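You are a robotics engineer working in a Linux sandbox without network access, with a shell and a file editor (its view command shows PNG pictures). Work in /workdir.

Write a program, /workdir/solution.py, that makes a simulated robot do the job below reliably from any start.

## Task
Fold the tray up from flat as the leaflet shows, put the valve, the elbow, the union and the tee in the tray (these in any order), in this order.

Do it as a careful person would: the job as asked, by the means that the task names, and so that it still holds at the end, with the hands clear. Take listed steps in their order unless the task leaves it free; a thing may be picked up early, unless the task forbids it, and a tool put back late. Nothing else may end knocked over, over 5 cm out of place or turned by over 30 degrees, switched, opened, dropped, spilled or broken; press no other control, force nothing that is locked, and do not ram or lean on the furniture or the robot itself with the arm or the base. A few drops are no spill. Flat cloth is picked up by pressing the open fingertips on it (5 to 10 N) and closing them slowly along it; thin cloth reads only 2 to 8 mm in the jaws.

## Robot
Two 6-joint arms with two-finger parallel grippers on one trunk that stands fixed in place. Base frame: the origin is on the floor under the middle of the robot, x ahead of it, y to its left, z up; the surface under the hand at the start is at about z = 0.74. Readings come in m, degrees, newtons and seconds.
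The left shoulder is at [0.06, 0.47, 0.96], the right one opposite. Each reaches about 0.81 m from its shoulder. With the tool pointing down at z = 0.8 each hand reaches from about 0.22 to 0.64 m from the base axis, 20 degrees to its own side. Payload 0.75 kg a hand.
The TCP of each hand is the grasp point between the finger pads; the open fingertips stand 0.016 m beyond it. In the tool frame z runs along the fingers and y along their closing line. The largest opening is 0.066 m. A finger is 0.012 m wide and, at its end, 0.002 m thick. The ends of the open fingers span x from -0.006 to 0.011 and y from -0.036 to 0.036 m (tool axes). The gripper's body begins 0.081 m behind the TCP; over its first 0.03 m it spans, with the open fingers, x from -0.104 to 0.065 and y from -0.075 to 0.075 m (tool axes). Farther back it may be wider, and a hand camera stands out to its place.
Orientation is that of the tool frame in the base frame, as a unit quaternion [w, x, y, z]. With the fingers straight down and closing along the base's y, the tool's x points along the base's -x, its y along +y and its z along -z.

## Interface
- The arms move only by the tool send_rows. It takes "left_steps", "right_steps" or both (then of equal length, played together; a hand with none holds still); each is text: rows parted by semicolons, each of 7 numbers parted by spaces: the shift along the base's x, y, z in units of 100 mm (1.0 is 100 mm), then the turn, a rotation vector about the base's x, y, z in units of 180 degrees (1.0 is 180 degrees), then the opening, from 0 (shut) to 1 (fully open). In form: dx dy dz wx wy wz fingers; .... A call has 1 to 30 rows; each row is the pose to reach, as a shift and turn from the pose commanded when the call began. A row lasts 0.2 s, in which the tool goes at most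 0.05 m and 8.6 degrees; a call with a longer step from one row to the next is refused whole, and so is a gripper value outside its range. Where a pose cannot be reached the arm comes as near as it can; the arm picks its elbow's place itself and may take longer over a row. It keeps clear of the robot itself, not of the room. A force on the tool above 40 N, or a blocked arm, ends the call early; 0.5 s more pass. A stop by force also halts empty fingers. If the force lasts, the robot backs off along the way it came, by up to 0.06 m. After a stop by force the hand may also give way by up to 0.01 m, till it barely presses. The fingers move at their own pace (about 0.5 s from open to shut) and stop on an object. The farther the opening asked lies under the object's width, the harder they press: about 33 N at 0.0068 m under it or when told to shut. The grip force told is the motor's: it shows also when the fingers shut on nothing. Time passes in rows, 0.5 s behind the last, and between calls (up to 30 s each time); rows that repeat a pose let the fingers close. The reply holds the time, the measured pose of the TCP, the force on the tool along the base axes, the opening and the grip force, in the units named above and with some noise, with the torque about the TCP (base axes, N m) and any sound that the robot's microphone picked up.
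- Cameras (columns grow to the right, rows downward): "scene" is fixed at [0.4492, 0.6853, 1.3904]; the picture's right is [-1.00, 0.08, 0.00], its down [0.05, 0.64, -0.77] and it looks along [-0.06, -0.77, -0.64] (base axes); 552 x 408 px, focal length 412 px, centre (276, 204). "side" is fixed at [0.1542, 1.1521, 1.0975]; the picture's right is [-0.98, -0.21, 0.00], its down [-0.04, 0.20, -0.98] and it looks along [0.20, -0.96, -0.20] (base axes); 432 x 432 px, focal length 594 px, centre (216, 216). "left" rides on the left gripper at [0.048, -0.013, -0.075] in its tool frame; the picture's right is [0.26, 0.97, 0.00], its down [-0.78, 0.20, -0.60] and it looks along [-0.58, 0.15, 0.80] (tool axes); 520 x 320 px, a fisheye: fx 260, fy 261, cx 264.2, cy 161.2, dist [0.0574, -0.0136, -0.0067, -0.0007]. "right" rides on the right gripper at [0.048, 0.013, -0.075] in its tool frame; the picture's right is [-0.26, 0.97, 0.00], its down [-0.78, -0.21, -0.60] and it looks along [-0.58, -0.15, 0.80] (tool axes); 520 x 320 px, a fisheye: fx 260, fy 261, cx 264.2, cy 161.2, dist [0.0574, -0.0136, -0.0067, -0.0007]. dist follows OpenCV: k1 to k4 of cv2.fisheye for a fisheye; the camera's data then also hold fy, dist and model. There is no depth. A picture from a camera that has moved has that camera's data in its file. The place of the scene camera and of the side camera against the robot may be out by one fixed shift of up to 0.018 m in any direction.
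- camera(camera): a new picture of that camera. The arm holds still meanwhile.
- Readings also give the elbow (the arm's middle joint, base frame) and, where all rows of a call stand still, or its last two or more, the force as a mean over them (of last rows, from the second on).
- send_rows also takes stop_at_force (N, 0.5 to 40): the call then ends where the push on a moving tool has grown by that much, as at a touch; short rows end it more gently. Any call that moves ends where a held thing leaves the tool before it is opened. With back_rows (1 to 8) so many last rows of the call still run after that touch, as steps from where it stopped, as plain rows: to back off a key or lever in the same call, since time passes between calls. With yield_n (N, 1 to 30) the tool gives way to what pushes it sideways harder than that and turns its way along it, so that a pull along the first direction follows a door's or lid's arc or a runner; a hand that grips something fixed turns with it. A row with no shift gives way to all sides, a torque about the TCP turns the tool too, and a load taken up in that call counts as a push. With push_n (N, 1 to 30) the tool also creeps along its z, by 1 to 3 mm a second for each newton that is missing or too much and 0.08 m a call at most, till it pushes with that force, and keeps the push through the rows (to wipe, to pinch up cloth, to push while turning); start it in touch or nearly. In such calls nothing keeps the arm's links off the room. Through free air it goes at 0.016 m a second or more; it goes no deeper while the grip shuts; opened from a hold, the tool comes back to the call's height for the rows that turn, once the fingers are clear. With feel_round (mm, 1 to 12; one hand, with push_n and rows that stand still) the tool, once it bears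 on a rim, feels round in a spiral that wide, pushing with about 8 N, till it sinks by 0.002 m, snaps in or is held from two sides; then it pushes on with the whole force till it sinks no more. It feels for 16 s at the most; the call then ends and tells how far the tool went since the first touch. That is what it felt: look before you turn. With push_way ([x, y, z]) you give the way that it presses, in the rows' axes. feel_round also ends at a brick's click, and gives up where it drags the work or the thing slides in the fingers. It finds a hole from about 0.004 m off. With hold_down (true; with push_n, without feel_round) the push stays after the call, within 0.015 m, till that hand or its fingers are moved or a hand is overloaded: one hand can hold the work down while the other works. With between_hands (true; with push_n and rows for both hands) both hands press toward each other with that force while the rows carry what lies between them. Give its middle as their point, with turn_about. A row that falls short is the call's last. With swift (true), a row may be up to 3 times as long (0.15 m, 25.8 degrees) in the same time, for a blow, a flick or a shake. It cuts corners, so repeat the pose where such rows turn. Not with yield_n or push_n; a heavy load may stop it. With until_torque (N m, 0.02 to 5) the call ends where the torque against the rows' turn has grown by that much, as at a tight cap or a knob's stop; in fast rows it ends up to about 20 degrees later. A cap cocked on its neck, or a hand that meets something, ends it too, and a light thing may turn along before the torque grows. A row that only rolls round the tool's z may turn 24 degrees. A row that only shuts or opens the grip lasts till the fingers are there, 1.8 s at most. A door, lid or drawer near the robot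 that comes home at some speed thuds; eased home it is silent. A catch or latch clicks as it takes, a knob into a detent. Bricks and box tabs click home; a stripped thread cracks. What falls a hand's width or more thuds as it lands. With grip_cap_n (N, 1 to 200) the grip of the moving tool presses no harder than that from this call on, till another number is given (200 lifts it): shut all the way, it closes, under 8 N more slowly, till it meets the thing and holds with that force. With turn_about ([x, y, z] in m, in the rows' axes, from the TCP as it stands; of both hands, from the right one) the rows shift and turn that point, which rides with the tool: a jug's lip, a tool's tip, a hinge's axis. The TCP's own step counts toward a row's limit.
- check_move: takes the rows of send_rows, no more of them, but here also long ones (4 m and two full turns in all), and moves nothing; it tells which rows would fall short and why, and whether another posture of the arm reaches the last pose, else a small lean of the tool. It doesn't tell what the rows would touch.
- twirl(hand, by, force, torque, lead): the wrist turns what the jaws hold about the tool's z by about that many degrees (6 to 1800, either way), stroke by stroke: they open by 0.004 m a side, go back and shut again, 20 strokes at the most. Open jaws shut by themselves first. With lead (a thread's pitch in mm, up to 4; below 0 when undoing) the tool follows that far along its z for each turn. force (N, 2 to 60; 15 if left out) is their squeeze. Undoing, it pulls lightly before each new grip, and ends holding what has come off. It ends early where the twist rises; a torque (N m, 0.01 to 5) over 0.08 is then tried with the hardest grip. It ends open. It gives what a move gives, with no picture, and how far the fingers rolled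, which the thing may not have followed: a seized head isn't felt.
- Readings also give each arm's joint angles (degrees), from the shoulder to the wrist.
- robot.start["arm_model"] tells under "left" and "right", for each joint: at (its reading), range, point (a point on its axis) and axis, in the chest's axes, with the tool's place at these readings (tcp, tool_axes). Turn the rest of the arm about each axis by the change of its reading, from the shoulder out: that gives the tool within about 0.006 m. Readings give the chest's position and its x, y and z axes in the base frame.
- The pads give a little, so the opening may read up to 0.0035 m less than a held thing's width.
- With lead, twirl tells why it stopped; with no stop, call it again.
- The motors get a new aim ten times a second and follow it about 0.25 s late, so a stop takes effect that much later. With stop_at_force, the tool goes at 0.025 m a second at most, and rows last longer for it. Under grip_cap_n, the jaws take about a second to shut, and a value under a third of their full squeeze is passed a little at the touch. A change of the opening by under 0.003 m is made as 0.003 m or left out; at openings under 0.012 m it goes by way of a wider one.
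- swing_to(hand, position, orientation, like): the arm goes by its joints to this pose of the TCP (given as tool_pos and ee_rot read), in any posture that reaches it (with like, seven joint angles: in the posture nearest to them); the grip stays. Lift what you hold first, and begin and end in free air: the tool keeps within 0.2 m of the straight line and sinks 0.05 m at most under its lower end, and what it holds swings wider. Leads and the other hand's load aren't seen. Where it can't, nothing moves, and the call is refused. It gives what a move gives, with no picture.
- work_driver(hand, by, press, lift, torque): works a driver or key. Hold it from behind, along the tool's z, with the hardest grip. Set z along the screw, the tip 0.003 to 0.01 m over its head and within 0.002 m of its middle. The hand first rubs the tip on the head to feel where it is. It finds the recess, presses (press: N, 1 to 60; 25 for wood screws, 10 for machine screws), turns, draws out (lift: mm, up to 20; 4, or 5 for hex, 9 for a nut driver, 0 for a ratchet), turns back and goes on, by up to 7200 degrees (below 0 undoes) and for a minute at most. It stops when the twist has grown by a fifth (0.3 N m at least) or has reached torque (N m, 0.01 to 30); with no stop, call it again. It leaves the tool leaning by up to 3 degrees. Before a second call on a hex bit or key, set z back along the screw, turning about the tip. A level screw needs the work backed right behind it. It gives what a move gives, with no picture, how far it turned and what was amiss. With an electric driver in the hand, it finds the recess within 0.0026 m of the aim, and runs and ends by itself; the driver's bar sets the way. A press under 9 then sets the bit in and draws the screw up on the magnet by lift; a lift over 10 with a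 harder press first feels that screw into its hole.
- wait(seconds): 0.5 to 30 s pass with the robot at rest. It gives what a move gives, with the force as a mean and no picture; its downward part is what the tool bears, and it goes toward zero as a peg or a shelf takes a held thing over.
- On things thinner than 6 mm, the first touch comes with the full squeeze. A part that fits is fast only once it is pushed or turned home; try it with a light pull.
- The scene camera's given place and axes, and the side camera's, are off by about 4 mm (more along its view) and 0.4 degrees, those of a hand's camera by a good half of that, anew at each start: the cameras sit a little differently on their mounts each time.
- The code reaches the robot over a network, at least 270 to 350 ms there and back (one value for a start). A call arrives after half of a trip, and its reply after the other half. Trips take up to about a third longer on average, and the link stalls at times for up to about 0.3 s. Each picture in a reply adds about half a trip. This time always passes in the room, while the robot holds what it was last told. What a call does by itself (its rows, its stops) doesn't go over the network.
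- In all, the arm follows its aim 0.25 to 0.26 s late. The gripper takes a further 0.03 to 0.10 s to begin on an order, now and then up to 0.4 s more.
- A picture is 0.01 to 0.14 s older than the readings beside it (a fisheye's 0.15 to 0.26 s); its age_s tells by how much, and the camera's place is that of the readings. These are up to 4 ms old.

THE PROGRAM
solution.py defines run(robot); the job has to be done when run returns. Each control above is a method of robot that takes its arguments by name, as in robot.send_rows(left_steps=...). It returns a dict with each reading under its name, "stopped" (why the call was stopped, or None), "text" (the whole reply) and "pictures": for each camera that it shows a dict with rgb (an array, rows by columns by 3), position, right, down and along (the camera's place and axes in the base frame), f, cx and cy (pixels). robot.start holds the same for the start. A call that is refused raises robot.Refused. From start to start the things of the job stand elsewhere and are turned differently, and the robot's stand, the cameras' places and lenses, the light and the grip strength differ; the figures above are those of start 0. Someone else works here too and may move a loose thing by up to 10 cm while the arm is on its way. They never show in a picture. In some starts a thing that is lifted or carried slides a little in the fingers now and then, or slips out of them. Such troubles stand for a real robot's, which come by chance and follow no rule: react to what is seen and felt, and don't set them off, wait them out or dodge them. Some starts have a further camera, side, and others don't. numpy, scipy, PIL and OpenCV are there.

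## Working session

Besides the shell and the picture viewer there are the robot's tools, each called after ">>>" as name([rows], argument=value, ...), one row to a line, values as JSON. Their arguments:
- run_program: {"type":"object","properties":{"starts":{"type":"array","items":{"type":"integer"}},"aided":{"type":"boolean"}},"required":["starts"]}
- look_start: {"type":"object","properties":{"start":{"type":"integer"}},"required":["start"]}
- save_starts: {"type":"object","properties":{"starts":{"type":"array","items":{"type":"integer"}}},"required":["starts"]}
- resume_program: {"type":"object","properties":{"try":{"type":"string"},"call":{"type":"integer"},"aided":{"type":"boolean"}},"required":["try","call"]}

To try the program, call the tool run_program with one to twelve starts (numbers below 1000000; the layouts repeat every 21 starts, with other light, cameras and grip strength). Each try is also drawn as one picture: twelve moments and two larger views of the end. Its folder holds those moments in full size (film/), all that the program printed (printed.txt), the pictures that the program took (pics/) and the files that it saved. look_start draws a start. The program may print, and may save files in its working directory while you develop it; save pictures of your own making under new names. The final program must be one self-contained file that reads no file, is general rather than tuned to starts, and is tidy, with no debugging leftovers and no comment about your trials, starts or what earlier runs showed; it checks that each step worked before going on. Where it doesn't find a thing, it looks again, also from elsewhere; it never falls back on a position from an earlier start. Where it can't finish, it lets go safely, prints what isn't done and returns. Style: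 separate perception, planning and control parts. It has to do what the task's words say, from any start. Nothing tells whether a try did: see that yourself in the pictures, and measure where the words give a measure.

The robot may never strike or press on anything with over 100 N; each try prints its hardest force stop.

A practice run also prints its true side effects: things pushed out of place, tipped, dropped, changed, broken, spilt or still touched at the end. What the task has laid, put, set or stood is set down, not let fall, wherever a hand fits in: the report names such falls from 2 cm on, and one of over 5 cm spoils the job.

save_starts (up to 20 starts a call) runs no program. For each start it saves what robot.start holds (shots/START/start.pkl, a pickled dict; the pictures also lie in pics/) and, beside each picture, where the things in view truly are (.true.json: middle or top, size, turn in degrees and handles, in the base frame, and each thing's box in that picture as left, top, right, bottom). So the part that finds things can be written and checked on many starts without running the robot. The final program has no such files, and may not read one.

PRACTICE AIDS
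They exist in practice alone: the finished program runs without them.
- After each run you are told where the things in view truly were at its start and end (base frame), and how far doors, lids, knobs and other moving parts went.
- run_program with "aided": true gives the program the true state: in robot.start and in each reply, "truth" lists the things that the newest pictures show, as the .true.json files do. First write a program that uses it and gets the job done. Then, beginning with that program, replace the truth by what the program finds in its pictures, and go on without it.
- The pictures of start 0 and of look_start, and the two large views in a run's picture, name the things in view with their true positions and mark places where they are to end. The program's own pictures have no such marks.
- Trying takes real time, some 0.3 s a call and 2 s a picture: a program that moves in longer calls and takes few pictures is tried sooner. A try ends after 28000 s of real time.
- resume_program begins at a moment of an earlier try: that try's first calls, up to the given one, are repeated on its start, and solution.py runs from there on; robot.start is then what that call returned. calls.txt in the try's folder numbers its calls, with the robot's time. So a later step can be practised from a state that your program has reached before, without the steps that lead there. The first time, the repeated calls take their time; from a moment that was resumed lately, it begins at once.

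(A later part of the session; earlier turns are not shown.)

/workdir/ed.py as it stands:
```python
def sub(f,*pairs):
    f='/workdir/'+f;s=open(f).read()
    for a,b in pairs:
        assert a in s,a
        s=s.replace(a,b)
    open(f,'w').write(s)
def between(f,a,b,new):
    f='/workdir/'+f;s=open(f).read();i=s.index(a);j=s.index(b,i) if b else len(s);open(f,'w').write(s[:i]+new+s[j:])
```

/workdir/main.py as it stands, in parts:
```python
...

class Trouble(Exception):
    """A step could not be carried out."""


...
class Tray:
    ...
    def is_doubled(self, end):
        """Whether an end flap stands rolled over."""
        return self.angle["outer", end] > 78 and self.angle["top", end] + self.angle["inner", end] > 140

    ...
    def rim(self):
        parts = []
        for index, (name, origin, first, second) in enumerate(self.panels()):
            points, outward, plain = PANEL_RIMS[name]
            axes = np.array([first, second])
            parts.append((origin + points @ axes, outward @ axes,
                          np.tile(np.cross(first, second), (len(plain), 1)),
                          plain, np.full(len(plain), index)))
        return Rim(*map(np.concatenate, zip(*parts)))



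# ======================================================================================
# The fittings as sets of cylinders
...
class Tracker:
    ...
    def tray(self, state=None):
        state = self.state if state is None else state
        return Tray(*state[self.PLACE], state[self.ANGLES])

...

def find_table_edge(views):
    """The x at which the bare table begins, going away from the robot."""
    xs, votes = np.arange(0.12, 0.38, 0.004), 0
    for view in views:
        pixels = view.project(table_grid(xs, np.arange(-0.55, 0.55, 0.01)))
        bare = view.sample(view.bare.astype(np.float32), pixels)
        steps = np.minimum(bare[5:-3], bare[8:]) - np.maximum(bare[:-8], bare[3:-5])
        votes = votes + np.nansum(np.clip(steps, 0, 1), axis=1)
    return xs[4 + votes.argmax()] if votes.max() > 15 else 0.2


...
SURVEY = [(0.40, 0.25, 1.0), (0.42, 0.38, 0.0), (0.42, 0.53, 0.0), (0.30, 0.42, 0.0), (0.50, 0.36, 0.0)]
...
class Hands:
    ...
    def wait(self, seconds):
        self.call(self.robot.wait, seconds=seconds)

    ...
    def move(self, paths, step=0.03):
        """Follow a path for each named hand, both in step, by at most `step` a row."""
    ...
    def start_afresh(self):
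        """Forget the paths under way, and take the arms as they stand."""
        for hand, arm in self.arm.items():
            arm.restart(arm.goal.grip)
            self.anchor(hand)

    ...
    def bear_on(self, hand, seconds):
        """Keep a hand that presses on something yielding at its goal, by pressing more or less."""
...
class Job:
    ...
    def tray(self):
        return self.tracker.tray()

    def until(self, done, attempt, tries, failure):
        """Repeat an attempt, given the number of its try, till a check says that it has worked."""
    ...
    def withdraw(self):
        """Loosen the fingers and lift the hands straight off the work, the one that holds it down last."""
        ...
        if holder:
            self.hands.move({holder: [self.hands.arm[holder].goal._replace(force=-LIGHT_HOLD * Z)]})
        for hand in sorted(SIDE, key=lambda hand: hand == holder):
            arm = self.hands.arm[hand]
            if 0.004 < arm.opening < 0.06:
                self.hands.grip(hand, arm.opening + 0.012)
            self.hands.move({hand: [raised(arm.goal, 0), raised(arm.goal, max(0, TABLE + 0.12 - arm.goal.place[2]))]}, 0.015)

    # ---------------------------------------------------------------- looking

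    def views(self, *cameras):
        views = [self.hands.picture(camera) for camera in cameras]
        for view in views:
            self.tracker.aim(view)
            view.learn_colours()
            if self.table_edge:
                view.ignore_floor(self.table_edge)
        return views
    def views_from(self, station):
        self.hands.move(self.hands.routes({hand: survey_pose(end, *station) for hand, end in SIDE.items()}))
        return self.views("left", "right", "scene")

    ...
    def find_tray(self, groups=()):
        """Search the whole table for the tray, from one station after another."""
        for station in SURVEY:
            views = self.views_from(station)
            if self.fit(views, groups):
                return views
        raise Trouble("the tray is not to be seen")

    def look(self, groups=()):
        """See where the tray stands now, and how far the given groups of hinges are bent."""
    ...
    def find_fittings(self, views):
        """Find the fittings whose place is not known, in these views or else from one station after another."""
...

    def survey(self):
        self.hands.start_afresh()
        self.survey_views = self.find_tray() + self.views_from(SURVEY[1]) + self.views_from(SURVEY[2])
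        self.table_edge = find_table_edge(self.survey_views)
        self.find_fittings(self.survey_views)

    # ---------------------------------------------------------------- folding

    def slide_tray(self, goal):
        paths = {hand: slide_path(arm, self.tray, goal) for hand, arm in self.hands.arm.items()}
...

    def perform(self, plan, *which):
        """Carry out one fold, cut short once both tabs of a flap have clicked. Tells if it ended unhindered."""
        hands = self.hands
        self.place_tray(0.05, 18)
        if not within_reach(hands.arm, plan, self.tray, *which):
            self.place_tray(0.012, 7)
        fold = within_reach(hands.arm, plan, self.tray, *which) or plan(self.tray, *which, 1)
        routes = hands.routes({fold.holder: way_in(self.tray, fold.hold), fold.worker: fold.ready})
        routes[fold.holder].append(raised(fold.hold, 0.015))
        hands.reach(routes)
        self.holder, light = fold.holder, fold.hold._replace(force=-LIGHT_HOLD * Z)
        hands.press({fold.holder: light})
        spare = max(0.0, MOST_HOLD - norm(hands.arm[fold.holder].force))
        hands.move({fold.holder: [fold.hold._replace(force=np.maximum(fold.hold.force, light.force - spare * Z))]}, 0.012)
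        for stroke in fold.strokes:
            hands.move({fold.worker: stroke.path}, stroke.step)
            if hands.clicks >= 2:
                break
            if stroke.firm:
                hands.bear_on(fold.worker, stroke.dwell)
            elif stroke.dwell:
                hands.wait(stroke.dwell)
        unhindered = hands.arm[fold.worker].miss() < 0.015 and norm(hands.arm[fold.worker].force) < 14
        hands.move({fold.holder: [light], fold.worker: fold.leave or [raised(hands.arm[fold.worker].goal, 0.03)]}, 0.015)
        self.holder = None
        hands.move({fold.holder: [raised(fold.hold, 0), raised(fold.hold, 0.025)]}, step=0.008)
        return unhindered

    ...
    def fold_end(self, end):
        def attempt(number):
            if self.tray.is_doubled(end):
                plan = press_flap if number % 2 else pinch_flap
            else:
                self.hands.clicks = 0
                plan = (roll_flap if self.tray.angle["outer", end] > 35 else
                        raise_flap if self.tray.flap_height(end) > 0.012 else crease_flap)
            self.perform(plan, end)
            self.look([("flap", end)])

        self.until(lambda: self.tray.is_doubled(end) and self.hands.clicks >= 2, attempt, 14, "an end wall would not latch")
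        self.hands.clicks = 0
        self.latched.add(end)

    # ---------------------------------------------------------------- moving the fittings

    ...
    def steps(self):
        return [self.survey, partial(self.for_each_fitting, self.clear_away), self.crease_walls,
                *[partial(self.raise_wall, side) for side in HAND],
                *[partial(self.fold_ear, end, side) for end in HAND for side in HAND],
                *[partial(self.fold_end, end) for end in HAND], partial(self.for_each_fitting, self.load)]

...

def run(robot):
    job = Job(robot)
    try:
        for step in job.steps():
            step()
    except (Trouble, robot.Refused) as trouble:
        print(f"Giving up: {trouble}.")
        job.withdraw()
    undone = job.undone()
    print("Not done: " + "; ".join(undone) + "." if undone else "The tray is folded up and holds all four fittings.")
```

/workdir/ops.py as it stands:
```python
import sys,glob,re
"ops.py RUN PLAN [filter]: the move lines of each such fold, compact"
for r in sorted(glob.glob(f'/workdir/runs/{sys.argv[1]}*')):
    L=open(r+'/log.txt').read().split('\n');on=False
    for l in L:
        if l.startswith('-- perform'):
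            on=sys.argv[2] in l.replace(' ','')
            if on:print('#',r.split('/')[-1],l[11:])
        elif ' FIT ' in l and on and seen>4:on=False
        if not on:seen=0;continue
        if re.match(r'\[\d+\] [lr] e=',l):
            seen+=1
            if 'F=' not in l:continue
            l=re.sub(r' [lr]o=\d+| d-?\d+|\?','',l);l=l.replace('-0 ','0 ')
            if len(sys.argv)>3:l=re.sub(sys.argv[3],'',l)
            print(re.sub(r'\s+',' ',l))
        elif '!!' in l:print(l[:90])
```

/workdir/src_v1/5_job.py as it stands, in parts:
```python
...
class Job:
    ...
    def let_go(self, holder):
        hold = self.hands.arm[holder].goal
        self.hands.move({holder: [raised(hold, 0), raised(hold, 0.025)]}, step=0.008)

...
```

>>> run_program(starts=[89,91,93,96,97,98], aided=true)

```text
start 89: the program ran to its end; ended at 926 s after 367 calls; force stops 0; side effects: none; picture: runs/066_start89/film.png
truly, at the start (base frame, m): tray middle [0.438, 0.024, 0.741], turned -111.0 degrees; valve middle [0.306, 0.411, 0.763], turned -74.0 degrees; tray inside top [0.441, 0.023, 0.743], turned -111.0 degrees; elbow middle [0.582, -0.112, 0.752], turned 0.0 degrees; union middle [0.409, 0.475, 0.761], turned -121.0 degrees; tee middle [0.377, -0.267, 0.752], turned 93.0 degrees; tray right front ear middle [0.296, -0.069, 0.741], turned to 0.0 degrees (shut 90.0, open 0.0); tray right outer wall middle [0.389, -0.104, 0.741], turned to 0.0 degrees (shut 90.0, open 0.0); tray right wall top middle [0.377, -0.135, 0.741], turned to 0.0 degrees (shut 90.0, open 0.0); tray right inner wall middle [0.366, -0.164, 0.741], turned to 0.0 degrees (shut 90.0, open 0.0); tray front wall middle [0.343, 0.06, 0.741], turned to 0.0 degrees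 (shut 90.0, open 0.0); tray right back ear middle [0.482, -0.139, 0.741], turned to 0.0 degrees (shut 90.0, open 0.0); tray back wall middle [0.532, -0.011, 0.741], turned to 0.0 degrees (shut 90.0, open 0.0); tray left front ear middle [0.393, 0.188, 0.741], turned to 0.0 degrees (shut 90.0, open 0.0); tray left inner wall middle [0.509, 0.213, 0.741], turned to 0.0 degrees (shut 90.0, open 0.0); tray left wall top middle [0.498, 0.183, 0.741], turned to 0.0 degrees (shut 90.0, open 0.0)
truly, at the end (base frame, m): tray middle [0.413, 0.011, 0.741], turned -79.0 degrees; valve middle [0.443, 0.063, 0.766], turned 12.0 degrees; tray inside top [0.417, 0.012, 0.743], turned -79.0 degrees; elbow middle [0.455, -0.025, 0.755], turned 14.0 degrees; union middle [0.371, 0.049, 0.764], turned -110.0 degrees; tee middle [0.391, -0.036, 0.755], turned 10.0 degrees; tray right wall top middle [0.433, -0.092, 0.8], turned to 80.2 degrees (shut 90.0, open 0.0); tray left wall top middle [0.393, 0.114, 0.8], turned to 80.4 degrees (shut 90.0, open 0.0); tray right outer wall middle [0.433, -0.096, 0.771], turned to 89.6 degrees (shut 90.0, open 0.0); tray right inner wall middle [0.432, -0.089, 0.772], turned to 99.0 degrees (shut 90.0, open 0.0); tray left outer wall middle [0.393, 0.118, 0.771], turned to 89.6 degrees (shut 90.0, open 0.0); tray left inner wall middle [0.394, 0.111, 0.772], turned to 98.8 degrees (shut 90.0, open 0.0); tray right front ear middle [0.394, -0.1, 0.77], turned to 89.6 degrees (shut 90.0, open 0.0); tray right back ear middle [0.471, -0.085, 0.77], turned to 89.6 degrees (shut 90.0, open 0.0); tray left back ear middle [0.432, 0.122, 0.77], turned to 89.6 degrees (shut 90.0, open 0.0); tray left front ear middle [0.355, 0.107, 0.77], turned to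 89.6 degrees (shut 90.0, open 0.0)
truly, parts that move: tray right front ear turns from 90 (shut) to 0 (open) degrees: 0 at the start, -70.3 to 136 on the way, 89.6 at the end; tray right outer wall turns from 90 (shut) to 0 (open) degrees: 0 at the start, 0 to 90.4 on the way, 89.6 at the end; tray right wall top turns from 90 (shut) to 0 (open) degrees: 0 at the start, -1.4 to 98.9 on the way, 80.2 at the end; tray right inner wall turns from 90 (shut) to 0 (open) degrees: 0 at the start, 0 to 108.7 on the way, 99 at the end; tray front wall turns from 90 (shut) to 0 (open) degrees: 0 at the start, 0 to 158.5 on the way, 89.3 at the end; tray right back ear turns from 90 (shut) to 0 (open) degrees: 0 at the start, -73.3 to 130 on the way, 89.6 at the end; tray back wall turns from 90 (shut) to 0 (open) degrees: 0 at the start, 0 to 159.4 on the way, 89.3 at the end; tray left front ear turns from 90 (shut) to 0 (open) degrees: 0 at the start, -70.3 to 130.9 on the way, 89.6 at the end

start 91: the program ran to its end; ended at 1023 s after 408 calls; force stops 0; side effects: none; picture: runs/066_start91/film.png
truly, at the start (base frame, m): tray middle [0.373, 0.007, 0.741], turned -58.0 degrees; valve middle [0.307, 0.362, 0.763], turned -48.0 degrees; tray inside top [0.377, 0.009, 0.743], turned -58.0 degrees; elbow middle [0.538, -0.241, 0.752], turned 2.0 degrees; union middle [0.597, 0.125, 0.761], turned -27.0 degrees; tee middle [0.443, -0.309, 0.752], turned -108.0 degrees; tray right front ear middle [0.363, -0.162, 0.741], turned to 0.0 degrees (shut 90.0, open 0.0); tray left wall top middle [0.282, 0.15, 0.741], turned to 0.0 degrees (shut 90.0, open 0.0); tray left outer wall middle [0.3, 0.123, 0.741], turned to 0.0 degrees (shut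 90.0, open 0.0); tray left inner wall middle [0.265, 0.177, 0.741], turned to 0.0 degrees (shut 90.0, open 0.0); tray left back ear middle [0.384, 0.176, 0.741], turned to 0.0 degrees (shut 90.0, open 0.0); tray front wall middle [0.288, -0.047, 0.741], turned to 0.0 degrees (shut 90.0, open 0.0); tray right outer wall middle [0.447, -0.109, 0.741], turned to 0.0 degrees (shut 90.0, open 0.0); tray right wall top middle [0.464, -0.137, 0.741], turned to 0.0 degrees (shut 90.0, open 0.0); tray left front ear middle [0.216, 0.069, 0.741], turned to 0.0 degrees (shut 90.0, open 0.0); tray right inner wall middle [0.482, -0.164, 0.741], turned to 0.0 degrees (shut 90.0, open 0.0)
truly, at the end (base frame, m): tray middle [0.409, 0.009, 0.741], turned -81.0 degrees; valve middle [0.442, 0.055, 0.766], turned 10.0 degrees; tray inside top [0.413, 0.01, 0.743], turned -81.0 degrees; elbow middle [0.447, -0.027, 0.755], turned 12.0 degrees; union middle [0.366, 0.042, 0.764], turned -16.0 degrees; tee middle [0.381, -0.035, 0.755], turned -170.0 degrees; tray left wall top middle [0.391, 0.113, 0.799], turned to 90.8 degrees (shut 90.0, open 0.0); tray right wall top middle [0.426, -0.095, 0.799], turned to 90.6 degrees (shut 90.0, open 0.0); tray left outer wall middle [0.391, 0.116, 0.771], turned to 89.5 degrees (shut 90.0, open 0.0); tray right outer wall middle [0.426, -0.098, 0.771], turned to 89.5 degrees (shut 90.0, open 0.0); tray left inner wall middle [0.392, 0.109, 0.771], turned to 88.5 degrees (shut 90.0, open 0.0); tray left back ear middle [0.43, 0.119, 0.77], turned to 89.6 degrees (shut 90.0, open 0.0); tray right inner wall middle [0.425, -0.091, 0.771], turned to 88.7 degrees (shut 90.0, open 0.0); tray left front ear middle [0.352, 0.106, 0.77], turned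 to 89.6 degrees (shut 90.0, open 0.0); tray right back ear middle [0.465, -0.088, 0.77], turned to 89.6 degrees (shut 90.0, open 0.0); tray right front ear middle [0.387, -0.101, 0.77], turned to 89.6 degrees (shut 90.0, open 0.0)
truly, parts that move: tray right front ear turns from 90 (shut) to 0 (open) degrees: 0 at the start, -61 to 147 on the way, 89.6 at the end; tray left wall top turns from 90 (shut) to 0 (open) degrees: 0 at the start, 0 to 98.5 on the way, 90.8 at the end; tray left outer wall turns from 90 (shut) to 0 (open) degrees: 0 at the start, 0 to 90.7 on the way, 89.5 at the end; tray left inner wall turns from 90 (shut) to 0 (open) degrees: 0 at the start, -0.6 to 109.1 on the way, 88.5 at the end; tray left back ear turns from 90 (shut) to 0 (open) degrees: 0 at the start, -68.8 to 145.3 on the way, 89.6 at the end; tray front wall turns from 90 (shut) to 0 (open) degrees: 0 at the start, 0 to 155.5 on the way, 89.4 at the end; tray right outer wall turns from 90 (shut) to 0 (open) degrees: 0 at the start, 0 to 90.5 on the way, 89.5 at the end; tray right wall top turns from 90 (shut) to 0 (open) degrees: 0 at the start, 0 to 99.1 on the way, 90.6 at the end

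start 93: the program ran to its end; ended at 960 s after 379 calls; force stops 0; side effects: none; picture: runs/066_start93/film.png
truly, at the start (base frame, m): tray middle [0.465, -0.133, 0.741], turned 108.0 degrees; valve middle [0.413, 0.275, 0.763], turned 178.0 degrees; tray inside top [0.461, -0.134, 0.743], turned 108.0 degrees; elbow middle [0.671, -0.313, 0.752], turned -35.0 degrees; union middle [0.508, 0.21, 0.761], turned -128.0 degrees; tee middle [0.622, -0.456, 0.752], turned 107.0 degrees; tray right inner wall middle [0.403, 0.059, 0.741], turned to 0.0 degrees (shut 90.0, open 0.0); tray right wall top middle [0.413, 0.029, 0.741], turned to 0.0 degrees (shut 90.0, open 0.0); tray left back ear middle [0.412, -0.294, 0.741], turned to 0.0 degrees (shut 90.0, open 0.0); tray right back ear middle [0.328, -0.033, 0.741], turned to 0.0 degrees (shut 90.0, open 0.0); tray right outer wall middle [0.423, -0.002, 0.741], turned to 0.0 degrees (shut 90.0, open 0.0); tray left outer wall middle [0.507, -0.264, 0.741], turned to 0.0 degrees (shut 90.0, open 0.0); tray left wall top middle [0.516, -0.295, 0.741], turned to 0.0 degrees (shut 90.0, open 0.0); tray left inner wall middle [0.526, -0.325, 0.741], turned to 0.0 degrees (shut 90.0, open 0.0); tray back wall middle [0.369, -0.164, 0.741], turned to 0.0 degrees (shut 90.0, open 0.0); tray right front ear middle [0.517, 0.028, 0.741], turned to 0.0 degrees (shut 90.0, open 0.0)
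truly, at the end (base frame, m): tray middle [0.433, 0.011, 0.741], turned 104.0 degrees; valve middle [0.457, 0.058, 0.766], turned -167.0 degrees; tray inside top [0.429, 0.01, 0.743], turned 104.0 degrees; elbow middle [0.476, -0.022, 0.755], turned 17.0 degrees; union middle [0.386, 0.042, 0.764], turned -121.0 degrees; tee middle [0.413, -0.037, 0.755], turned -167.0 degrees; tray right wall top middle [0.407, 0.113, 0.8], turned to 80.3 degrees (shut 90.0, open 0.0); tray left wall top middle [0.458, -0.091, 0.8], turned to 80.3 degrees (shut 90.0, open 0.0); tray right outer wall middle [0.407, 0.116, 0.771], turned to 89.6 degrees (shut 90.0, open 0.0); tray right inner wall middle [0.408, 0.109, 0.772], turned to 98.9 degrees (shut 90.0, open 0.0); tray left outer wall middle [0.459, -0.094, 0.771], turned to 89.6 degrees (shut 90.0, open 0.0); tray left inner wall middle [0.457, -0.087, 0.772], turned to 98.9 degrees (shut 90.0, open 0.0); tray right front ear middle [0.446, 0.123, 0.77], turned to 89.6 degrees (shut 90.0, open 0.0); tray right back ear middle [0.369, 0.104, 0.77], turned to 89.6 degrees (shut 90.0, open 0.0); tray left front ear middle [0.496, -0.082, 0.77], turned to 89.6 degrees (shut 90.0, open 0.0); tray left back ear middle [0.419, -0.101, 0.77], turned to 89.6 degrees (shut 90.0, open 0.0)
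truly, parts that move: tray right inner wall turns from 90 (shut) to 0 (open) degrees: 0 at the start, 0 to 110.1 on the way, 98.9 at the end; tray right wall top turns from 90 (shut) to 0 (open) degrees: 0 at the start, -0.4 to 98.3 on the way, 80.3 at the end; tray left back ear turns from 90 (shut) to 0 (open) degrees: 0 at the start, -70 to 138 on the way, 89.6 at the end; tray right back ear turns from 90 (shut) to 0 (open) degrees: 0 at the start, -70 to 129.2 on the way, 89.6 at the end; tray right outer wall turns from 90 (shut) to 0 (open) degrees: 0 at the start, 0 to 91.4 on the way, 89.6 at the end; tray left outer wall turns from 90 (shut) to 0 (open) degrees: 0 at the start, 0 to 90.4 on the way, 89.6 at the end; tray left wall top turns from 90 (shut) to 0 (open) degrees: 0 at the start, 0 to 98.5 on the way, 80.3 at the end; tray left inner wall turns from 90 (shut) to 0 (open) degrees: 0 at the start, 0 to 108.9 on the way, 98.9 at the end

start 96: the program ran to its end; ended at 993 s after 392 calls; force stops 0; side effects: none; picture: runs/066_start96/film.png
truly, at the start (base frame, m): tray middle [0.451, 0.011, 0.741], turned 113.0 degrees; valve middle [0.437, 0.367, 0.763], turned 60.0 degrees; tray inside top [0.448, 0.01, 0.743], turned 113.0 degrees; elbow middle [0.578, -0.265, 0.752], turned 64.0 degrees; union middle [0.548, 0.408, 0.761], turned 60.0 degrees; tee middle [0.445, -0.263, 0.752], turned 79.0 degrees; tray right inner wall middle [0.373, 0.197, 0.741], turned to 0.0 degrees (shut 90.0, open 0.0); tray right wall top middle [0.385, 0.168, 0.741], turned to 0.0 degrees (shut 90.0, open 0.0); tray right outer wall middle [0.398, 0.138, 0.741], turned to 0.0 degrees (shut 90.0, open 0.0); tray right back ear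 middle [0.306, 0.099, 0.741], turned to 0.0 degrees (shut 90.0, open 0.0); tray right front ear middle [0.489, 0.176, 0.741], turned to 0.0 degrees (shut 90.0, open 0.0); tray back wall middle [0.359, -0.028, 0.741], turned to 0.0 degrees (shut 90.0, open 0.0); tray left back ear middle [0.414, -0.154, 0.741], turned to 0.0 degrees (shut 90.0, open 0.0); tray left outer wall middle [0.505, -0.115, 0.741], turned to 0.0 degrees (shut 90.0, open 0.0); tray front wall middle [0.544, 0.051, 0.741], turned to 0.0 degrees (shut 90.0, open 0.0); tray left wall top middle [0.518, -0.145, 0.741], turned to 0.0 degrees (shut 90.0, open 0.0)
truly, at the end (base frame, m): tray middle [0.435, 0.0, 0.741], turned 111.0 degrees; valve middle [0.456, 0.053, 0.766], turned 22.0 degrees; tray inside top [0.431, -0.002, 0.743], turned 111.0 degrees; elbow middle [0.489, -0.028, 0.755], turned 110.0 degrees; union middle [0.386, 0.03, 0.764], turned 71.0 degrees; tee middle [0.429, -0.05, 0.755], turned 19.0 degrees; tray right wall top middle [0.397, 0.098, 0.8], turned to 84.3 degrees (shut 90.0, open 0.0); tray left wall top middle [0.473, -0.098, 0.8], turned to 89.6 degrees (shut 90.0, open 0.0); tray right outer wall middle [0.396, 0.101, 0.771], turned to 89.5 degrees (shut 90.0, open 0.0); tray left outer wall middle [0.474, -0.101, 0.771], turned to 89.5 degrees (shut 90.0, open 0.0); tray right inner wall middle [0.398, 0.094, 0.772], turned to 94.9 degrees (shut 90.0, open 0.0); tray left inner wall middle [0.472, -0.095, 0.771], turned to 89.7 degrees (shut 90.0, open 0.0); tray right front ear middle [0.434, 0.112, 0.77], turned to 89.6 degrees (shut 90.0, open 0.0); tray right back ear middle [0.36, 0.083, 0.77], turned to 89.6 degrees (shut 90.0, open 0.0); tray left front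 ear middle [0.51, -0.084, 0.77], turned to 89.6 degrees (shut 90.0, open 0.0); tray left back ear middle [0.436, -0.113, 0.77], turned to 89.6 degrees (shut 90.0, open 0.0)
truly, parts that move: tray right inner wall turns from 90 (shut) to 0 (open) degrees: 0 at the start, 0 to 109.4 on the way, 94.9 at the end; tray right wall top turns from 90 (shut) to 0 (open) degrees: 0 at the start, -0.9 to 98.3 on the way, 84.3 at the end; tray right outer wall turns from 90 (shut) to 0 (open) degrees: 0 at the start, 0 to 91 on the way, 89.5 at the end; tray right back ear turns from 90 (shut) to 0 (open) degrees: 0 at the start, -69.6 to 135.1 on the way, 89.6 at the end; tray right front ear turns from 90 (shut) to 0 (open) degrees: 0 at the start, -69.9 to 129.8 on the way, 89.6 at the end; tray back wall turns from 90 (shut) to 0 (open) degrees: 0 at the start, 0 to 158.2 on the way, 89.4 at the end; tray left back ear turns from 90 (shut) to 0 (open) degrees: 0 at the start, -69.6 to 132.2 on the way, 89.6 at the end; tray left outer wall turns from 90 (shut) to 0 (open) degrees: 0 at the start, 0 to 90.4 on the way, 89.5 at the end

start 97: the program ran to its end; ended at 977 s after 385 calls; force stops 0; side effects: none; picture: runs/066_start97/film.png
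truly, at the start (base frame, m): tray middle [0.427, -0.002, 0.741], turned -103.0 degrees; valve middle [0.328, 0.369, 0.763], turned -1.0 degrees; tray inside top [0.431, -0.003, 0.743], turned -103.0 degrees; elbow middle [0.491, -0.365, 0.752], turned 49.0 degrees; union middle [0.354, 0.26, 0.761], turned 19.0 degrees; tee middle [0.604, -0.25, 0.752], turned -9.0 degrees; tray right inner wall middle [0.383, -0.199, 0.741], turned to 0.0 degrees (shut 90.0, open 0.0); tray right wall top middle [0.39, -0.168, 0.741], turned to 0.0 degrees (shut 90.0, open 0.0); tray right outer wall middle [0.397, -0.136, 0.741], turned to 0.0 degrees (shut 90.0, open 0.0); tray right front ear middle [0.3, -0.114, 0.741], turned to 0.0 degrees (shut 90.0, open 0.0); tray right back ear middle [0.494, -0.158, 0.741], turned to 0.0 degrees (shut 90.0, open 0.0); tray left front ear middle [0.36, 0.153, 0.741], turned to 0.0 degrees (shut 90.0, open 0.0); tray left wall top middle [0.465, 0.163, 0.741], turned to 0.0 degrees (shut 90.0, open 0.0); tray left inner wall middle [0.472, 0.195, 0.741], turned to 0.0 degrees (shut 90.0, open 0.0); tray left outer wall middle [0.457, 0.132, 0.741], turned to 0.0 degrees (shut 90.0, open 0.0); tray front wall middle [0.329, 0.02, 0.741], turned to 0.0 degrees (shut 90.0, open 0.0)
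truly, at the end (base frame, m): tray middle [0.429, 0.003, 0.741], turned -73.0 degrees; valve middle [0.452, 0.053, 0.766], turned 16.0 degrees; tray inside top [0.433, 0.004, 0.743], turned -73.0 degrees; elbow middle [0.481, -0.028, 0.755], turned 19.0 degrees; union middle [0.385, 0.034, 0.764], turned 36.0 degrees; tee middle [0.42, -0.044, 0.755], turned 16.0 degrees; tray left wall top middle [0.399, 0.104, 0.8], turned to 80.2 degrees (shut 90.0, open 0.0); tray right wall top middle [0.46, -0.097, 0.8], turned to 79.9 degrees (shut 90.0, open 0.0); tray left outer wall middle [0.398, 0.107, 0.771], turned to 89.6 degrees (shut 90.0, open 0.0); tray right outer wall middle [0.461, -0.101, 0.771], turned to 89.6 degrees (shut 90.0, open 0.0); tray left inner wall middle [0.4, 0.1, 0.772], turned to 99.0 degrees (shut 90.0, open 0.0); tray right inner wall middle [0.459, -0.094, 0.772], turned to 99.2 degrees (shut 90.0, open 0.0); tray left back ear middle [0.437, 0.115, 0.77], turned to 89.6 degrees (shut 90.0, open 0.0); tray right back ear middle [0.498, -0.086, 0.77], turned to 89.6 degrees (shut 90.0, open 0.0); tray right front ear middle [0.422, -0.109, 0.77], turned to 89.6 degrees (shut 90.0, open 0.0); tray left front ear middle [0.361, 0.092, 0.77], turned to 89.6 degrees (shut 90.0, open 0.0)
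truly, parts that move: tray right inner wall turns from 90 (shut) to 0 (open) degrees: 0 at the start, -0.3 to 108.9 on the way, 99.2 at the end; tray right wall top turns from 90 (shut) to 0 (open) degrees: 0 at the start, -0.6 to 98.7 on the way, 79.9 at the end; tray right outer wall turns from 90 (shut) to 0 (open) degrees: 0 at the start, 0 to 90.4 on the way, 89.6 at the end; tray right front ear turns from 90 (shut) to 0 (open) degrees: 0 at the start, -71.8 to 132.1 on the way, 89.6 at the end; tray right back ear turns from 90 (shut) to 0 (open) degrees: 0 at the start, -73.6 to 138.2 on the way, 89.6 at the end; tray left front ear turns from 90 (shut) to 0 (open) degrees: 0 at the start, -71.8 to 136.2 on the way, 89.6 at the end; tray left wall top turns from 90 (shut) to 0 (open) degrees: 0 at the start, -0.3 to 98.2 on the way, 80.2 at the end; tray left inner wall turns from 90 (shut) to 0 (open) degrees: 0 at the start, -0.7 to 110.1 on the way, 99 at the end

start 98: the program ran to its end; ended at 1062 s after 430 calls; force stops 0; side effects: none; picture: runs/066_start98/film.png
truly, at the start (base frame, m): tray middle [0.513, -0.035, 0.741], turned 95.0 degrees; valve middle [0.275, -0.095, 0.763], turned 62.0 degrees; tray inside top [0.509, -0.035, 0.743], turned 95.0 degrees; elbow middle [0.647, -0.405, 0.752], turned -150.0 degrees; union middle [0.529, 0.269, 0.761], turned 129.0 degrees; tee middle [0.353, -0.315, 0.752], turned -171.0 degrees; tray right back ear middle [0.402, 0.093, 0.741], turned to 0.0 degrees (shut 90.0, open 0.0); tray back wall middle [0.413, -0.044, 0.741], turned to 0.0 degrees (shut 90.0, open 0.0); tray right outer wall middle [0.501, 0.102, 0.741], turned to 0.0 degrees (shut 90.0, open 0.0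); tray right wall top middle [0.498, 0.134, 0.741], turned to 0.0 degrees (shut 90.0, open 0.0); tray right inner wall middle [0.495, 0.166, 0.741], turned to 0.0 degrees (shut 90.0, open 0.0); tray left back ear middle [0.426, -0.18, 0.741], turned to 0.0 degrees (shut 90.0, open 0.0); tray right front ear middle [0.6, 0.111, 0.741], turned to 0.0 degrees (shut 90.0, open 0.0); tray left wall top middle [0.528, -0.204, 0.741], turned to 0.0 degrees (shut 90.0, open 0.0); tray left inner wall middle [0.531, -0.236, 0.741], turned to 0.0 degrees (shut 90.0, open 0.0); tray left outer wall middle [0.525, -0.172, 0.741], turned to 0.0 degrees (shut 90.0, open 0.0)
truly, at the end (base frame, m): tray middle [0.429, -0.001, 0.741], turned 104.0 degrees; valve middle [0.475, -0.031, 0.766], turned 15.0 degrees; tray inside top [0.425, -0.002, 0.743], turned 104.0 degrees; elbow middle [0.402, -0.054, 0.755], turned -165.0 degrees; union middle [0.458, 0.049, 0.764], turned 150.0 degrees; tee middle [0.388, 0.032, 0.755], turned -164.0 degrees; tray right wall top middle [0.403, 0.101, 0.8], turned to 80.2 degrees (shut 90.0, open 0.0); tray left wall top middle [0.455, -0.103, 0.8], turned to 80.1 degrees (shut 90.0, open 0.0); tray right outer wall middle [0.403, 0.104, 0.771], turned to 89.6 degrees (shut 90.0, open 0.0); tray right inner wall middle [0.404, 0.098, 0.772], turned to 99.0 degrees (shut 90.0, open 0.0); tray left outer wall middle [0.456, -0.106, 0.771], turned to 89.6 degrees (shut 90.0, open 0.0); tray right front ear middle [0.442, 0.111, 0.77], turned to 89.6 degrees (shut 90.0, open 0.0); tray left inner wall middle [0.454, -0.099, 0.772], turned to 99.1 degrees (shut 90.0, open 0.0); tray right back ear middle [0.365, 0.092, 0.77], turned to 89.6 degrees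 (shut 90.0, open 0.0); tray left front ear middle [0.493, -0.093, 0.77], turned to 89.6 degrees (shut 90.0, open 0.0); tray left back ear middle [0.416, -0.112, 0.77], turned to 89.6 degrees (shut 90.0, open 0.0)
truly, parts that move: tray right back ear turns from 90 (shut) to 0 (open) degrees: 0 at the start, -73.4 to 137.8 on the way, 89.6 at the end; tray back wall turns from 90 (shut) to 0 (open) degrees: 0 at the start, 0 to 159.6 on the way, 89.3 at the end; tray right outer wall turns from 90 (shut) to 0 (open) degrees: 0 at the start, 0 to 91.4 on the way, 89.6 at the end; tray right wall top turns from 90 (shut) to 0 (open) degrees: 0 at the start, 0 to 98.4 on the way, 80.2 at the end; tray right inner wall turns from 90 (shut) to 0 (open) degrees: 0 at the start, -2.6 to 109.3 on the way, 99 at the end; tray left back ear turns from 90 (shut) to 0 (open) degrees: 0 at the start, -73.4 to 134.9 on the way, 89.6 at the end; tray right front ear turns from 90 (shut) to 0 (open) degrees: 0 at the start, -72 to 137.5 on the way, 89.6 at the end; tray left wall top turns from 90 (shut) to 0 (open) degrees: 0 at the start, -1.2 to 98.7 on the way, 80.1 at the end
```

```bash
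cd /workdir; cat > brief.py <<'E'
import sys,glob,re
"brief.py RUN: one block per start: folds done, setbacks, finds"
for r in sorted(glob.glob(f'/workdir/runs/{sys.argv[1]}*')):
    L=open(r+'/log.txt').read().split('\n');o=[];odd=[];worst=0;low=9
    for l in L:
        if l.startswith('-- perform'):
            w=l.split()[2].split('_');o.append(w[0][0]+w[1][0] if w[0] not in('roll','pinch','press') else w[0].upper())
        elif 'click' in l:o.append('*'*l.count('click'))
        elif l.startswith(('Setback','Passing','GIVEUP','CRASH','UNDONE')) or '!!' in l and 'held thing' not in l and 'stops so' not in l:odd.append(l.strip()[:100])
        elif 'held thing' in l:o.append('s'+l.split()[1])
        elif ' FIND ' in l:
            for s,e in re.findall(r'(\d\.\d\d) \([-0-9 ]*\) err (\d+)',l):worst=max(worst,int(e));low=min(low,float(s))
        elif ' FIT False' in l:odd.append(l[:30])
        for m in re.finditer(r'[FH]=\[(.*?)\]',l):
            f=sum(float(x)**2 for x in m.group(1).split())**.5
            if f>34:odd.append('F%.0f@%s'%(f,l.split()[0]))
    print(r[-12:],*o,'| find err',worst,'score',low,'|',*odd)
E
python3 brief.py 066
```

```text
/066_start89 cw cw rw rw fe fe fe fe cf rf ROLL ** cf rf ROLL ** | find err 5 score 0.47 | UNDONE 0
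/066_start91 cw cw rw rw fe fe fe fe cf rf ROLL PRESS ** cf rf ROLL s288 PRESS ** | find err 18 score 0.38 | UNDONE 0
/066_start93 cw cw rw rw fe fe fe fe cf rf ROLL ** cf rf ROLL ** | find err 13 score 0.48 | UNDONE 0
/066_start96 cw cw rw rw fe fe fe fe cf rf ROLL PRESS ** cf rf ROLL s264 PRESS ** | find err 10 score 0.62 | UNDONE 0
/066_start97 cw cw rw rw fe fe fe fe cf rf ROLL s224 ** cf rf ROLL s276 ** | find err 8 score 0.61 | UNDONE 0
/066_start98 cw cw rw rw fe fe fe fe cf rf ROLL ** cf rf ROLL s285 PRESS PINCH ** | find err 9 score 0.54 | F34@[310] UNDONE 0
```

View /workdir/runs/066_start98/film.png

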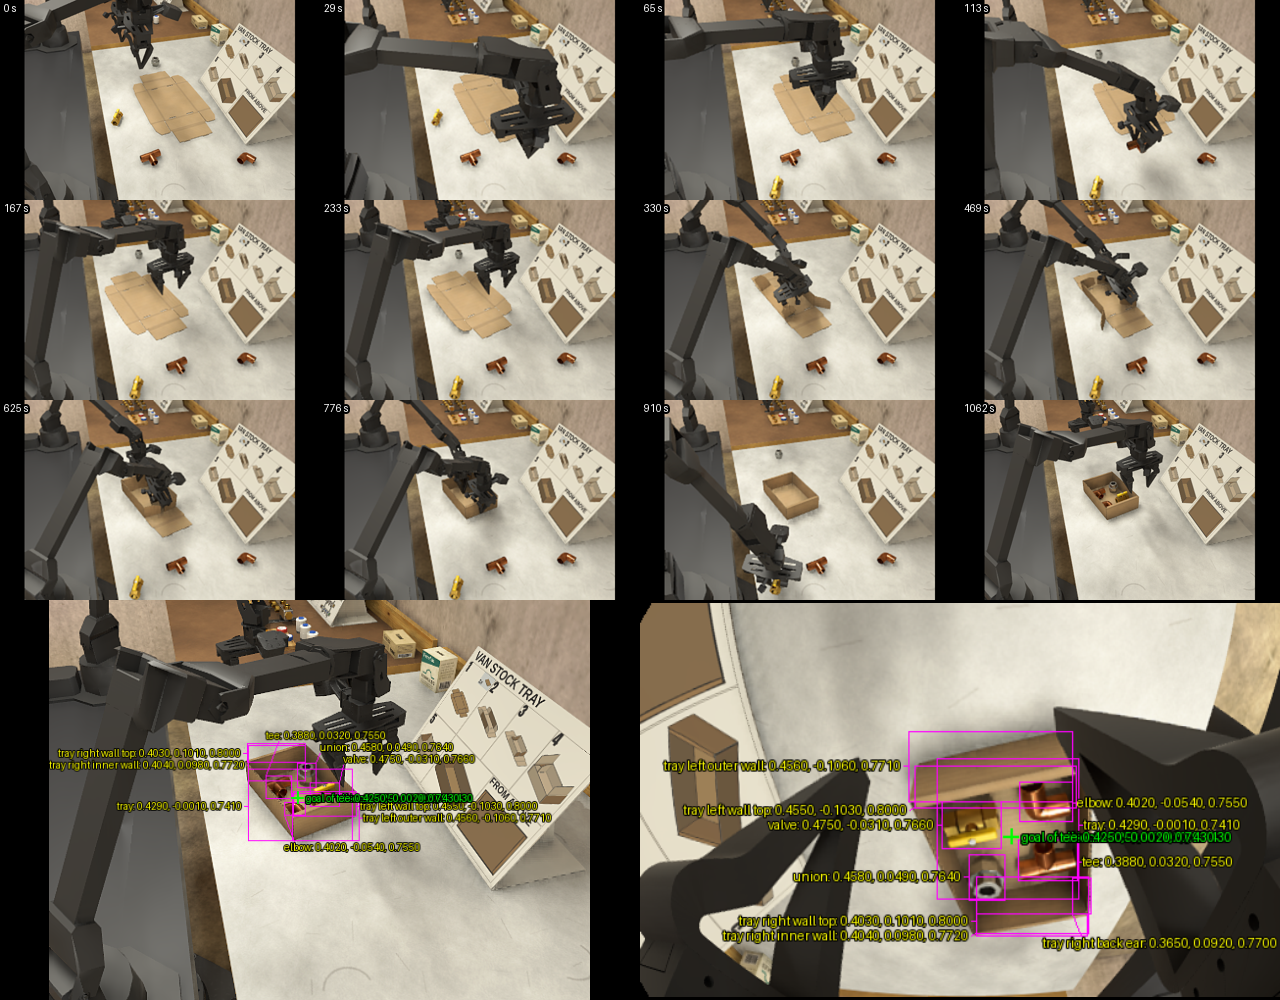

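```bash
cd /workdir
S='\(.*\) W \d+ \d+ E( -?\d+){4}| H=\[.*?\]'; python3 ops.py 066_start91 'flap(1' "$S" | sed -n '/roll_flap/,$p'; python3 sum.py 066_start98 283 322 | sed -E 's/\([0-9 .-]*\) W.* R/R/; s/ d-?[0-9]+//g; s/H=\[[^]]*\]//' | cut -c1-110
```

```text
# 066_start91 roll_flap (1,)
[229] r e=[-2 -1 0]/0.4 F=[-2 -1 21] L 50 1 4 R 1 0 -0
[230] r e=[-2 -1 0]/0.4 F=[-2 0 22] L 50 1 4 R 1 0 -0
[231] l e=[0 0 0]/0.4 F=[ 3 -2 0] L 80 3 5 R 1 0 -0
[232] l e=[ 2 1 -4]/0.5 F=[ 5 -2 3] L 91 68 15 R 1 0 -0
[233] l e=[ 0 1 -2]/0.3 F=[ 2 -1 3] L 89 98 20 R 1 0 -0
[234] l e=[ 2 1 -3]/0.3 F=[ 0 -1 12] L 90 98 62 R 1 0 -0
[236] l e=[ 0 1 -1]/0.2 F=[-1 -1 -1] L 89 94 53 R 1 0 -0
[237] l e=[ 5 0 -7]/1.1 F=[ 2 -1 5] L 89 98 60 R 1 0 -0
[240] l e=[ 3 0 -5]/0.7 F=[ 1 0 11] L 90 71 109 R 1 0 -0
[242] l e=[ 3 0 -4]/0.7 F=[ 0 1 20] L 90 72 108 R 1 0 -0
[244] r e=[-2 -1 0]/0.6 F=[-1 -2 7] l e=[ 0 2 -2]/0.4 L 90 79 101 R 1 0 -0
# 066_start91 press_flap (1,)
[251] r e=[-1 -1 0]/0.2 F=[-2 -2 19] L 90 79 101 R 1 0 -0
[252] r e=[-1 -1 0]/0.2 F=[-2 0 23] L 90 79 101 R 1 0 -0
   !! 253 heard: click, click
[253] l e=[ 0 1 -2]/0.3 F=[-3 2 28] L 90 91 89 R 1 0 -0
[254] r e=[-1 -1 0]/0.4 F=[-2 -2 7] l e=[ 0 0 -2]/0.7 L 90 91 88 R 1 0 -0
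#### /workdir/runs/066_start98
[283] r e=[-6  0 -2]/0.7 F=[-4 -4  3]  R 90 61 17 ro=66
[284] r e=[-3  0 -1]/0.5 F=[-2 -3  5]  R 89 99 21 ro=50
   !! 285 stopped in row 9 (right hand): the held thing left the tool; the commanded pose is now the measured 
[288] r e=[-1  0  0]/0.5 F=[ 0 -1 18]  R 89 97 64 ro=16
[290] r e=[ 0  1 -3]/0.7 F=[ 0 -3  0]  R 89 94 58 ro=26
[291] r e=[-5 -1 -8]/0.9 F=[-1 -3  9]  R 89 98 62 ro=40
[292] r e=[-2 -2 -8]/0.8 F=[1 4 0]  R 90 70 110 ro=8
[294] r e=[-2 -1 -7]/0.6 F=[ 1  0 12]  R 90 71 109 ro=8
[296] r e=[-2 -1 -6]/0.6 F=[ 1  3 23]  R 90 72 108 ro=8
[298] l e=[ 0 -1  0]/0.6 F=[ 5 -2 11] r e=[-1 -1 -8]/0.9 F=[ 0 -1 -1] R 90 70 109 lo=0 ro=40
[299] l e=[-3  1  0]/0.8 R 90 70 109 lo=0
[300] l e=[-3  1  0]/0.6 r e=[-1  0 -8]/0.9 R 90 70 109 lo=66 ro=66
[302] FIT True 0.99 R 91 84 96 
      true R 90 70 109
-- perform press_flap (-1,)
[303] l e=[ 0  0 -2]/0.4 r e=[-2 -1 -5]/0.4 R 90 70 109 lo=0 ro=0
[304] r e=[-2  1 -3]/0.2 R 90 70 109 ro=0
[305] r e=[ 0 -1 -1]/0.3 R 90 70 109 ro=0
[306] l e=[0 0 0]/0.3 F=[ 4 -1 21] R 90 70 109 lo=0
[307] l e=[-1  0  0]/0.6 F=[ 6 -1 31] R 90 70 109 lo=0
[308] r e=[ 0 -1  0]/0.1 F=[-1  2 31]  R 90 70 109 ro=0
[310] r e=[ 1 -1  0]/0.5 F=[ 0  1 34]  R 90 70 108 ro=0
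[312] r e=[0 0 0]/0.2 F=[ 0  3 33]  R 90 70 108 ro=0
[314] l e=[-1  0  0]/0.9 F=[ 5 -1 11] r e=[ 1 -2 -4]/0.6 R 90 70 108 lo=0 ro=0
[315] l e=[-2  1 -2]/0.9 R 90 70 108 lo=0
[316] l e=[-2  1  0]/0.5 r e=[ 3  0 -2]/0.5 R 90 70 108 lo=66 ro=66
[318] FIT True 1.00 R 91 84 96 
      true R 90 70 108
-- perform pinch_flap (-1,)
[319] l e=[-2  1 -1]/0.4 r e=[ 1 -1 -2]/0.3 R 90 70 108 lo=0 ro=44
[320] l e=[-2  1  0]/0.5 F=[ 4 -1 23] R 90 70 108 lo=0
[321] l e=[-2  1  0]/0.5 F=[ 2 -1 25] R 90 70 108 lo=0
[322] r e=[-8  2 -8]/0.9 F=[1 1 4]  R 90 70 108 ro=40
```

```bash
cd /workdir; grep -l -E "thud" runs/0[56]*/log.txt; python3 - <<'E'
import glob,re
for r in sorted(glob.glob('runs/05[2-9]*')+glob.glob('runs/06*')):
    try:L=open(r+'/log.txt').read().split('\n')
    except: continue
    step=None
    for i,l in enumerate(L):
        if l.startswith('== step'):step=int(l.split()[2])
        if step in(1,11) and ('!!' in l and 'stops so' not in l or 'Setback' in l and 'cannot reach' not in l):print(r[5:],step,l[:130])
E
ls runs/066_start98; cat runs/066_start98/printed.txt | head
```

```text
053_start3 11    !! 287 heard: click, click
054_start62 1    !! 23 stopped in row 7 (left hand): the force on the tool passed its limit at 54 N (the readings are from after the stop); the 
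054_start62 1    !! 28 stopped in row 7 (left hand): the force on the tool passed its limit at 51 N (the readings are from after the stop); the 
055_start62 1 Setback: the tee is out of reach.
055_start62 1 Setback: the tee is out of reach.
055_start62 1 Setback: the tee is out of reach.
055_start62 1 Setback: the tee is out of reach.
055_start62 1 Setback: the tee is out of reach.
055_start62 1 Setback: the tee is out of reach.
055_start62 1 Setback: the tee is out of reach.
055_start62 1 Setback: the tee is out of reach.
055_start62 1 Setback: the tee is out of reach.
056_start53 11    !! 273 stopped in row 6 (left hand): the held thing left the tool; the commanded pose is now the measured one
056_start62 11 Setback: the valve is out of reach.
056_start62 11 Setback: the valve is out of reach.
056_start62 11 Setback: the valve is out of reach.
056_start62 11 Setback: the valve is out of reach.
056_start62 11 Setback: the valve is out of reach.
056_start62 11 Setback: the valve is out of reach.
056_start62 11 Setback: the valve is out of reach.
056_start62 11 Setback: the valve is out of reach.
056_start62 11 Setback: the valve is out of reach.
060_start67 1 Setback: the fingers missed the union.
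060_start67 1    !! 59 stopped in row 6 (left hand): the held thing left the tool; the commanded pose is now the measured one
calls.txt
film
film.png
log.txt
pics
printed.txt
solution.py
st
```

```bash
cd /workdir; python3 sum.py 056_start53 262 290 | sed -E 's/\([0-9 .-]*\) W.* R [-0-9? ]*//; s/ d-?[0-9]+//g' | cut -c1-130; python3 sum.py 060_start67 52 72 | sed -E 's/\([0-9 .-]*\) W.* R [-0-9? ]*//; s/ d-?[0-9]+//g' | cut -c1-130; sed -n '273p' runs/056_start53/calls.txt | cut -c1-300; cat runs/056_start53/printed.txt runs/060_start67/printed.txt | head
```

```text
#### /workdir/runs/056_start53
[262] l e=[1 2 2]/0.5 r e=[ 1  0 -2]/0.3 lo=66 ro=64
[264] FIT True 285 291 
      true 
== step 11 at call 264 t=753.1
[265] r e=[0 0 1]/0.4 ro=0
[266] l e=[3 1 1]/0.4 lo=66
[267] l e=[-1  0  0]/0.5 lo=66
[268] FIND valve 0.85 (484 372) err 0/3;
[269] l e=[-2  0  1]/0.4 lo=66
[270] l e=[-2  0  0]/0.8 lo=66
[271] l e=[-1  0 -1]/0.7 lo=30
[272] l e=[ 0 -2 -2]/0.8 lo=30
   !! 273 stopped in row 6 (left hand): the held thing left the tool; the commanded pose is now the measured one
[276] l e=[-3 -3  2]/0.5 lo=0
[277] l e=[0 0 0]/0.3 lo=0
[278] l e=[0 1 0]/0.3 lo=12
[279] l e=[ 9 -6 -7]/0.5 F=[0 0 0] lo=12
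[280] l e=[-1  2  1]/0.0 r e=[0 0 1]/0.2 lo=66 ro=66
[282] FIT True 280 287 
      true 
[283] l e=[-1  0  1]/0.3 r e=[1 0 1]/0.3 lo=66 ro=66
[286] FIND valve 0.32 (478 386) err 4/-7;
[287] l e=[0 2 3]/0.6 r e=[0 1 2]/0.3 lo=0 ro=0
[290] FIND valve 0.75 (480 384) err 2/2;
[290] FIND valve 0.75 (480 384) err 2/2;
#### /workdir/runs/060_start67
[52] l e=[2 0 2]/0.3 lo=66
[53] FIND union 0.96 (312 364) err 2/0;
[54] l e=[ 1 -1 -1]/0.5 lo=66
[55] l e=[ 0  0 -1]/0.5 lo=66
[56] l e=[-1 -1 -2]/0.5 lo=42
[57] l e=[-1  1  0]/0.2 lo=41
[58] l e=[ 1 -1  2]/0.5 lo=41
   !! 59 stopped in row 6 (left hand): the held thing left the tool; the commanded pose is now the measured one
[62] l e=[ 0  0 -1]/0.8 lo=0
[63] l e=[ 1  0 -1]/0.9 lo=12
[64] l e=[3 1 3]/0.9 lo=12
[65] l e=[1 1 0]/0.4 r e=[-2  1 -2]/0.5 lo=66 ro=66
[68] FIND union 0.88 (316 462) err 11/0;
[68] FIND union 0.88 (316 462) err 11/0;
[69] r e=[-1  2  1]/0.6 ro=0
[70] l e=[0 1 0]/0.6 lo=66
[71] FIND union 0.78 (318 452) err 4/0;
[72] l e=[ 1  2 -1]/0.5 lo=66
273 772.3 s send_rows
```

```bash
cd /workdir; python3 - <<'E'
from ed import *
sub('src/5_job.py',
('''            hands.move({fold.worker: stroke.path}, stroke.step)
            if hands.clicks >= 2:
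                break
            if stroke.firm:
                hands.bear_on(fold.worker, stroke.dwell)
            elif stroke.dwell:
                hands.wait(stroke.dwell)
''','''            hands.move({fold.worker: stroke.path}, stroke.step)
            if stroke.firm:
                hands.bear_on(fold.worker, stroke.dwell)
            elif stroke.dwell:
                hands.wait(stroke.dwell)
            if self.has_clicked():
                break
'''),
('''    def perform(self, plan, *which):''','''    def has_clicked(self):
        """Whether both tabs of the end wall in hand have been heard to go into their slots."""
        return self.hands.clicks >= 2

    def perform(self, plan, *which):'''),
("Carry out one fold, cut short once both tabs of a flap have clicked. Tells if it ended unhindered.","Carry out one fold, cut short once an end wall has clicked. Tells whether it ended unhindered."),
('''                plan = press_flap if number % 2 else pinch_flap
''','''                plan = press_flap if self.has_clicked() or number % 2 else pinch_flap
'''),
('''            self.look([("flap", end)])

        self.until(lambda: self.tray.is_doubled(end) and self.hands.clicks >= 2, attempt, 14, "an end wall would not latch")
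        self.hands.clicks = 0
        self.latched.add(end)
''','''            self.look([("flap", end)])
            if plan is press_flap and self.has_clicked() and self.tray.is_doubled(end):
                self.latched.add(end)

        self.until(lambda: end in self.latched, attempt, 15, "an end wall would not latch")
        self.hands.clicks = 0
'''),
('''    def survey(self):
        self.hands.start_afresh()
        self.survey_views = self.find_tray() + self.views_from(SURVEY[1]) + self.views_from(SURVEY[2])
        self.table_edge = find_table_edge(self.survey_views)
        self.find_fittings(self.survey_views)
''','''    def survey(self):
        def attempt(_):
            self.survey_views = self.find_tray() + self.views_from(SURVEY[1]) + self.views_from(SURVEY[2])
            self.table_edge = find_table_edge(self.survey_views)
            self.find_fittings(self.survey_views)

        self.hands.start_afresh()
        self.until(lambda: self.table_edge is not None, attempt, 3, "the tray is not to be seen")
'''))
between('src/5_job.py','def run(robot)',None,'''def run(robot):
    job = Job(robot)
    try:
        for step in job.steps():
            step()
    except Trouble as trouble:
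        print(f"Giving up: {trouble}.")
        job.upset = True
    job.let_go()
    undone = job.undone()
    print("Not done: " + "; ".join(undone) + "." if undone else "The tray is folded up and holds all four fittings.")
''')
sub('src/5_job.py',('''    # ---------------------------------------------------------------- looking
''','''    def let_go(self):
        """Get the hands clear of the work, if the last step has not left them so."""
        for _ in range(3):
            try:
                if self.upset:
                    self.withdraw()
                return
            except Trouble as trouble:
                print(f"Setback: {trouble}.")

    # ---------------------------------------------------------------- looking
'''))
sub('src/2_find.py',('''def find_table_edge(views):
    """The x at which the bare table begins, going away from the robot."""''','''ROBOT_FRONT = 0.2


def find_table_edge(views):
    """The x at which the bare table begins; with no edge in sight, it reaches in under the robot's stand."""'''),("else 0.2\n","else ROBOT_FRONT\n"))
sub('src/0_base.py',("zip(*parts)))\n\n\n\n","zip(*parts)))\n\n\n"),("+ z * Z\n\n# =====","+ z * Z\n\n\n# =====") if False else ("class Trouble","class Trouble"))
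E
cat > build.sh <<'E'
cd /workdir; python3 - <<'P'
import glob
open('main.py','w').write('\n\n\n'.join(open(f).read().strip('\n') for f in sorted(glob.glob('src/*.py')))+'\n')
P
python3 -c "import main"
E
sh dev.sh ""; awk 'length>120' main.py | wc -l; python3 -m pyflakes main.py 2>&1 | head
```

```text
22
python3.13: No module named pyflakes
```

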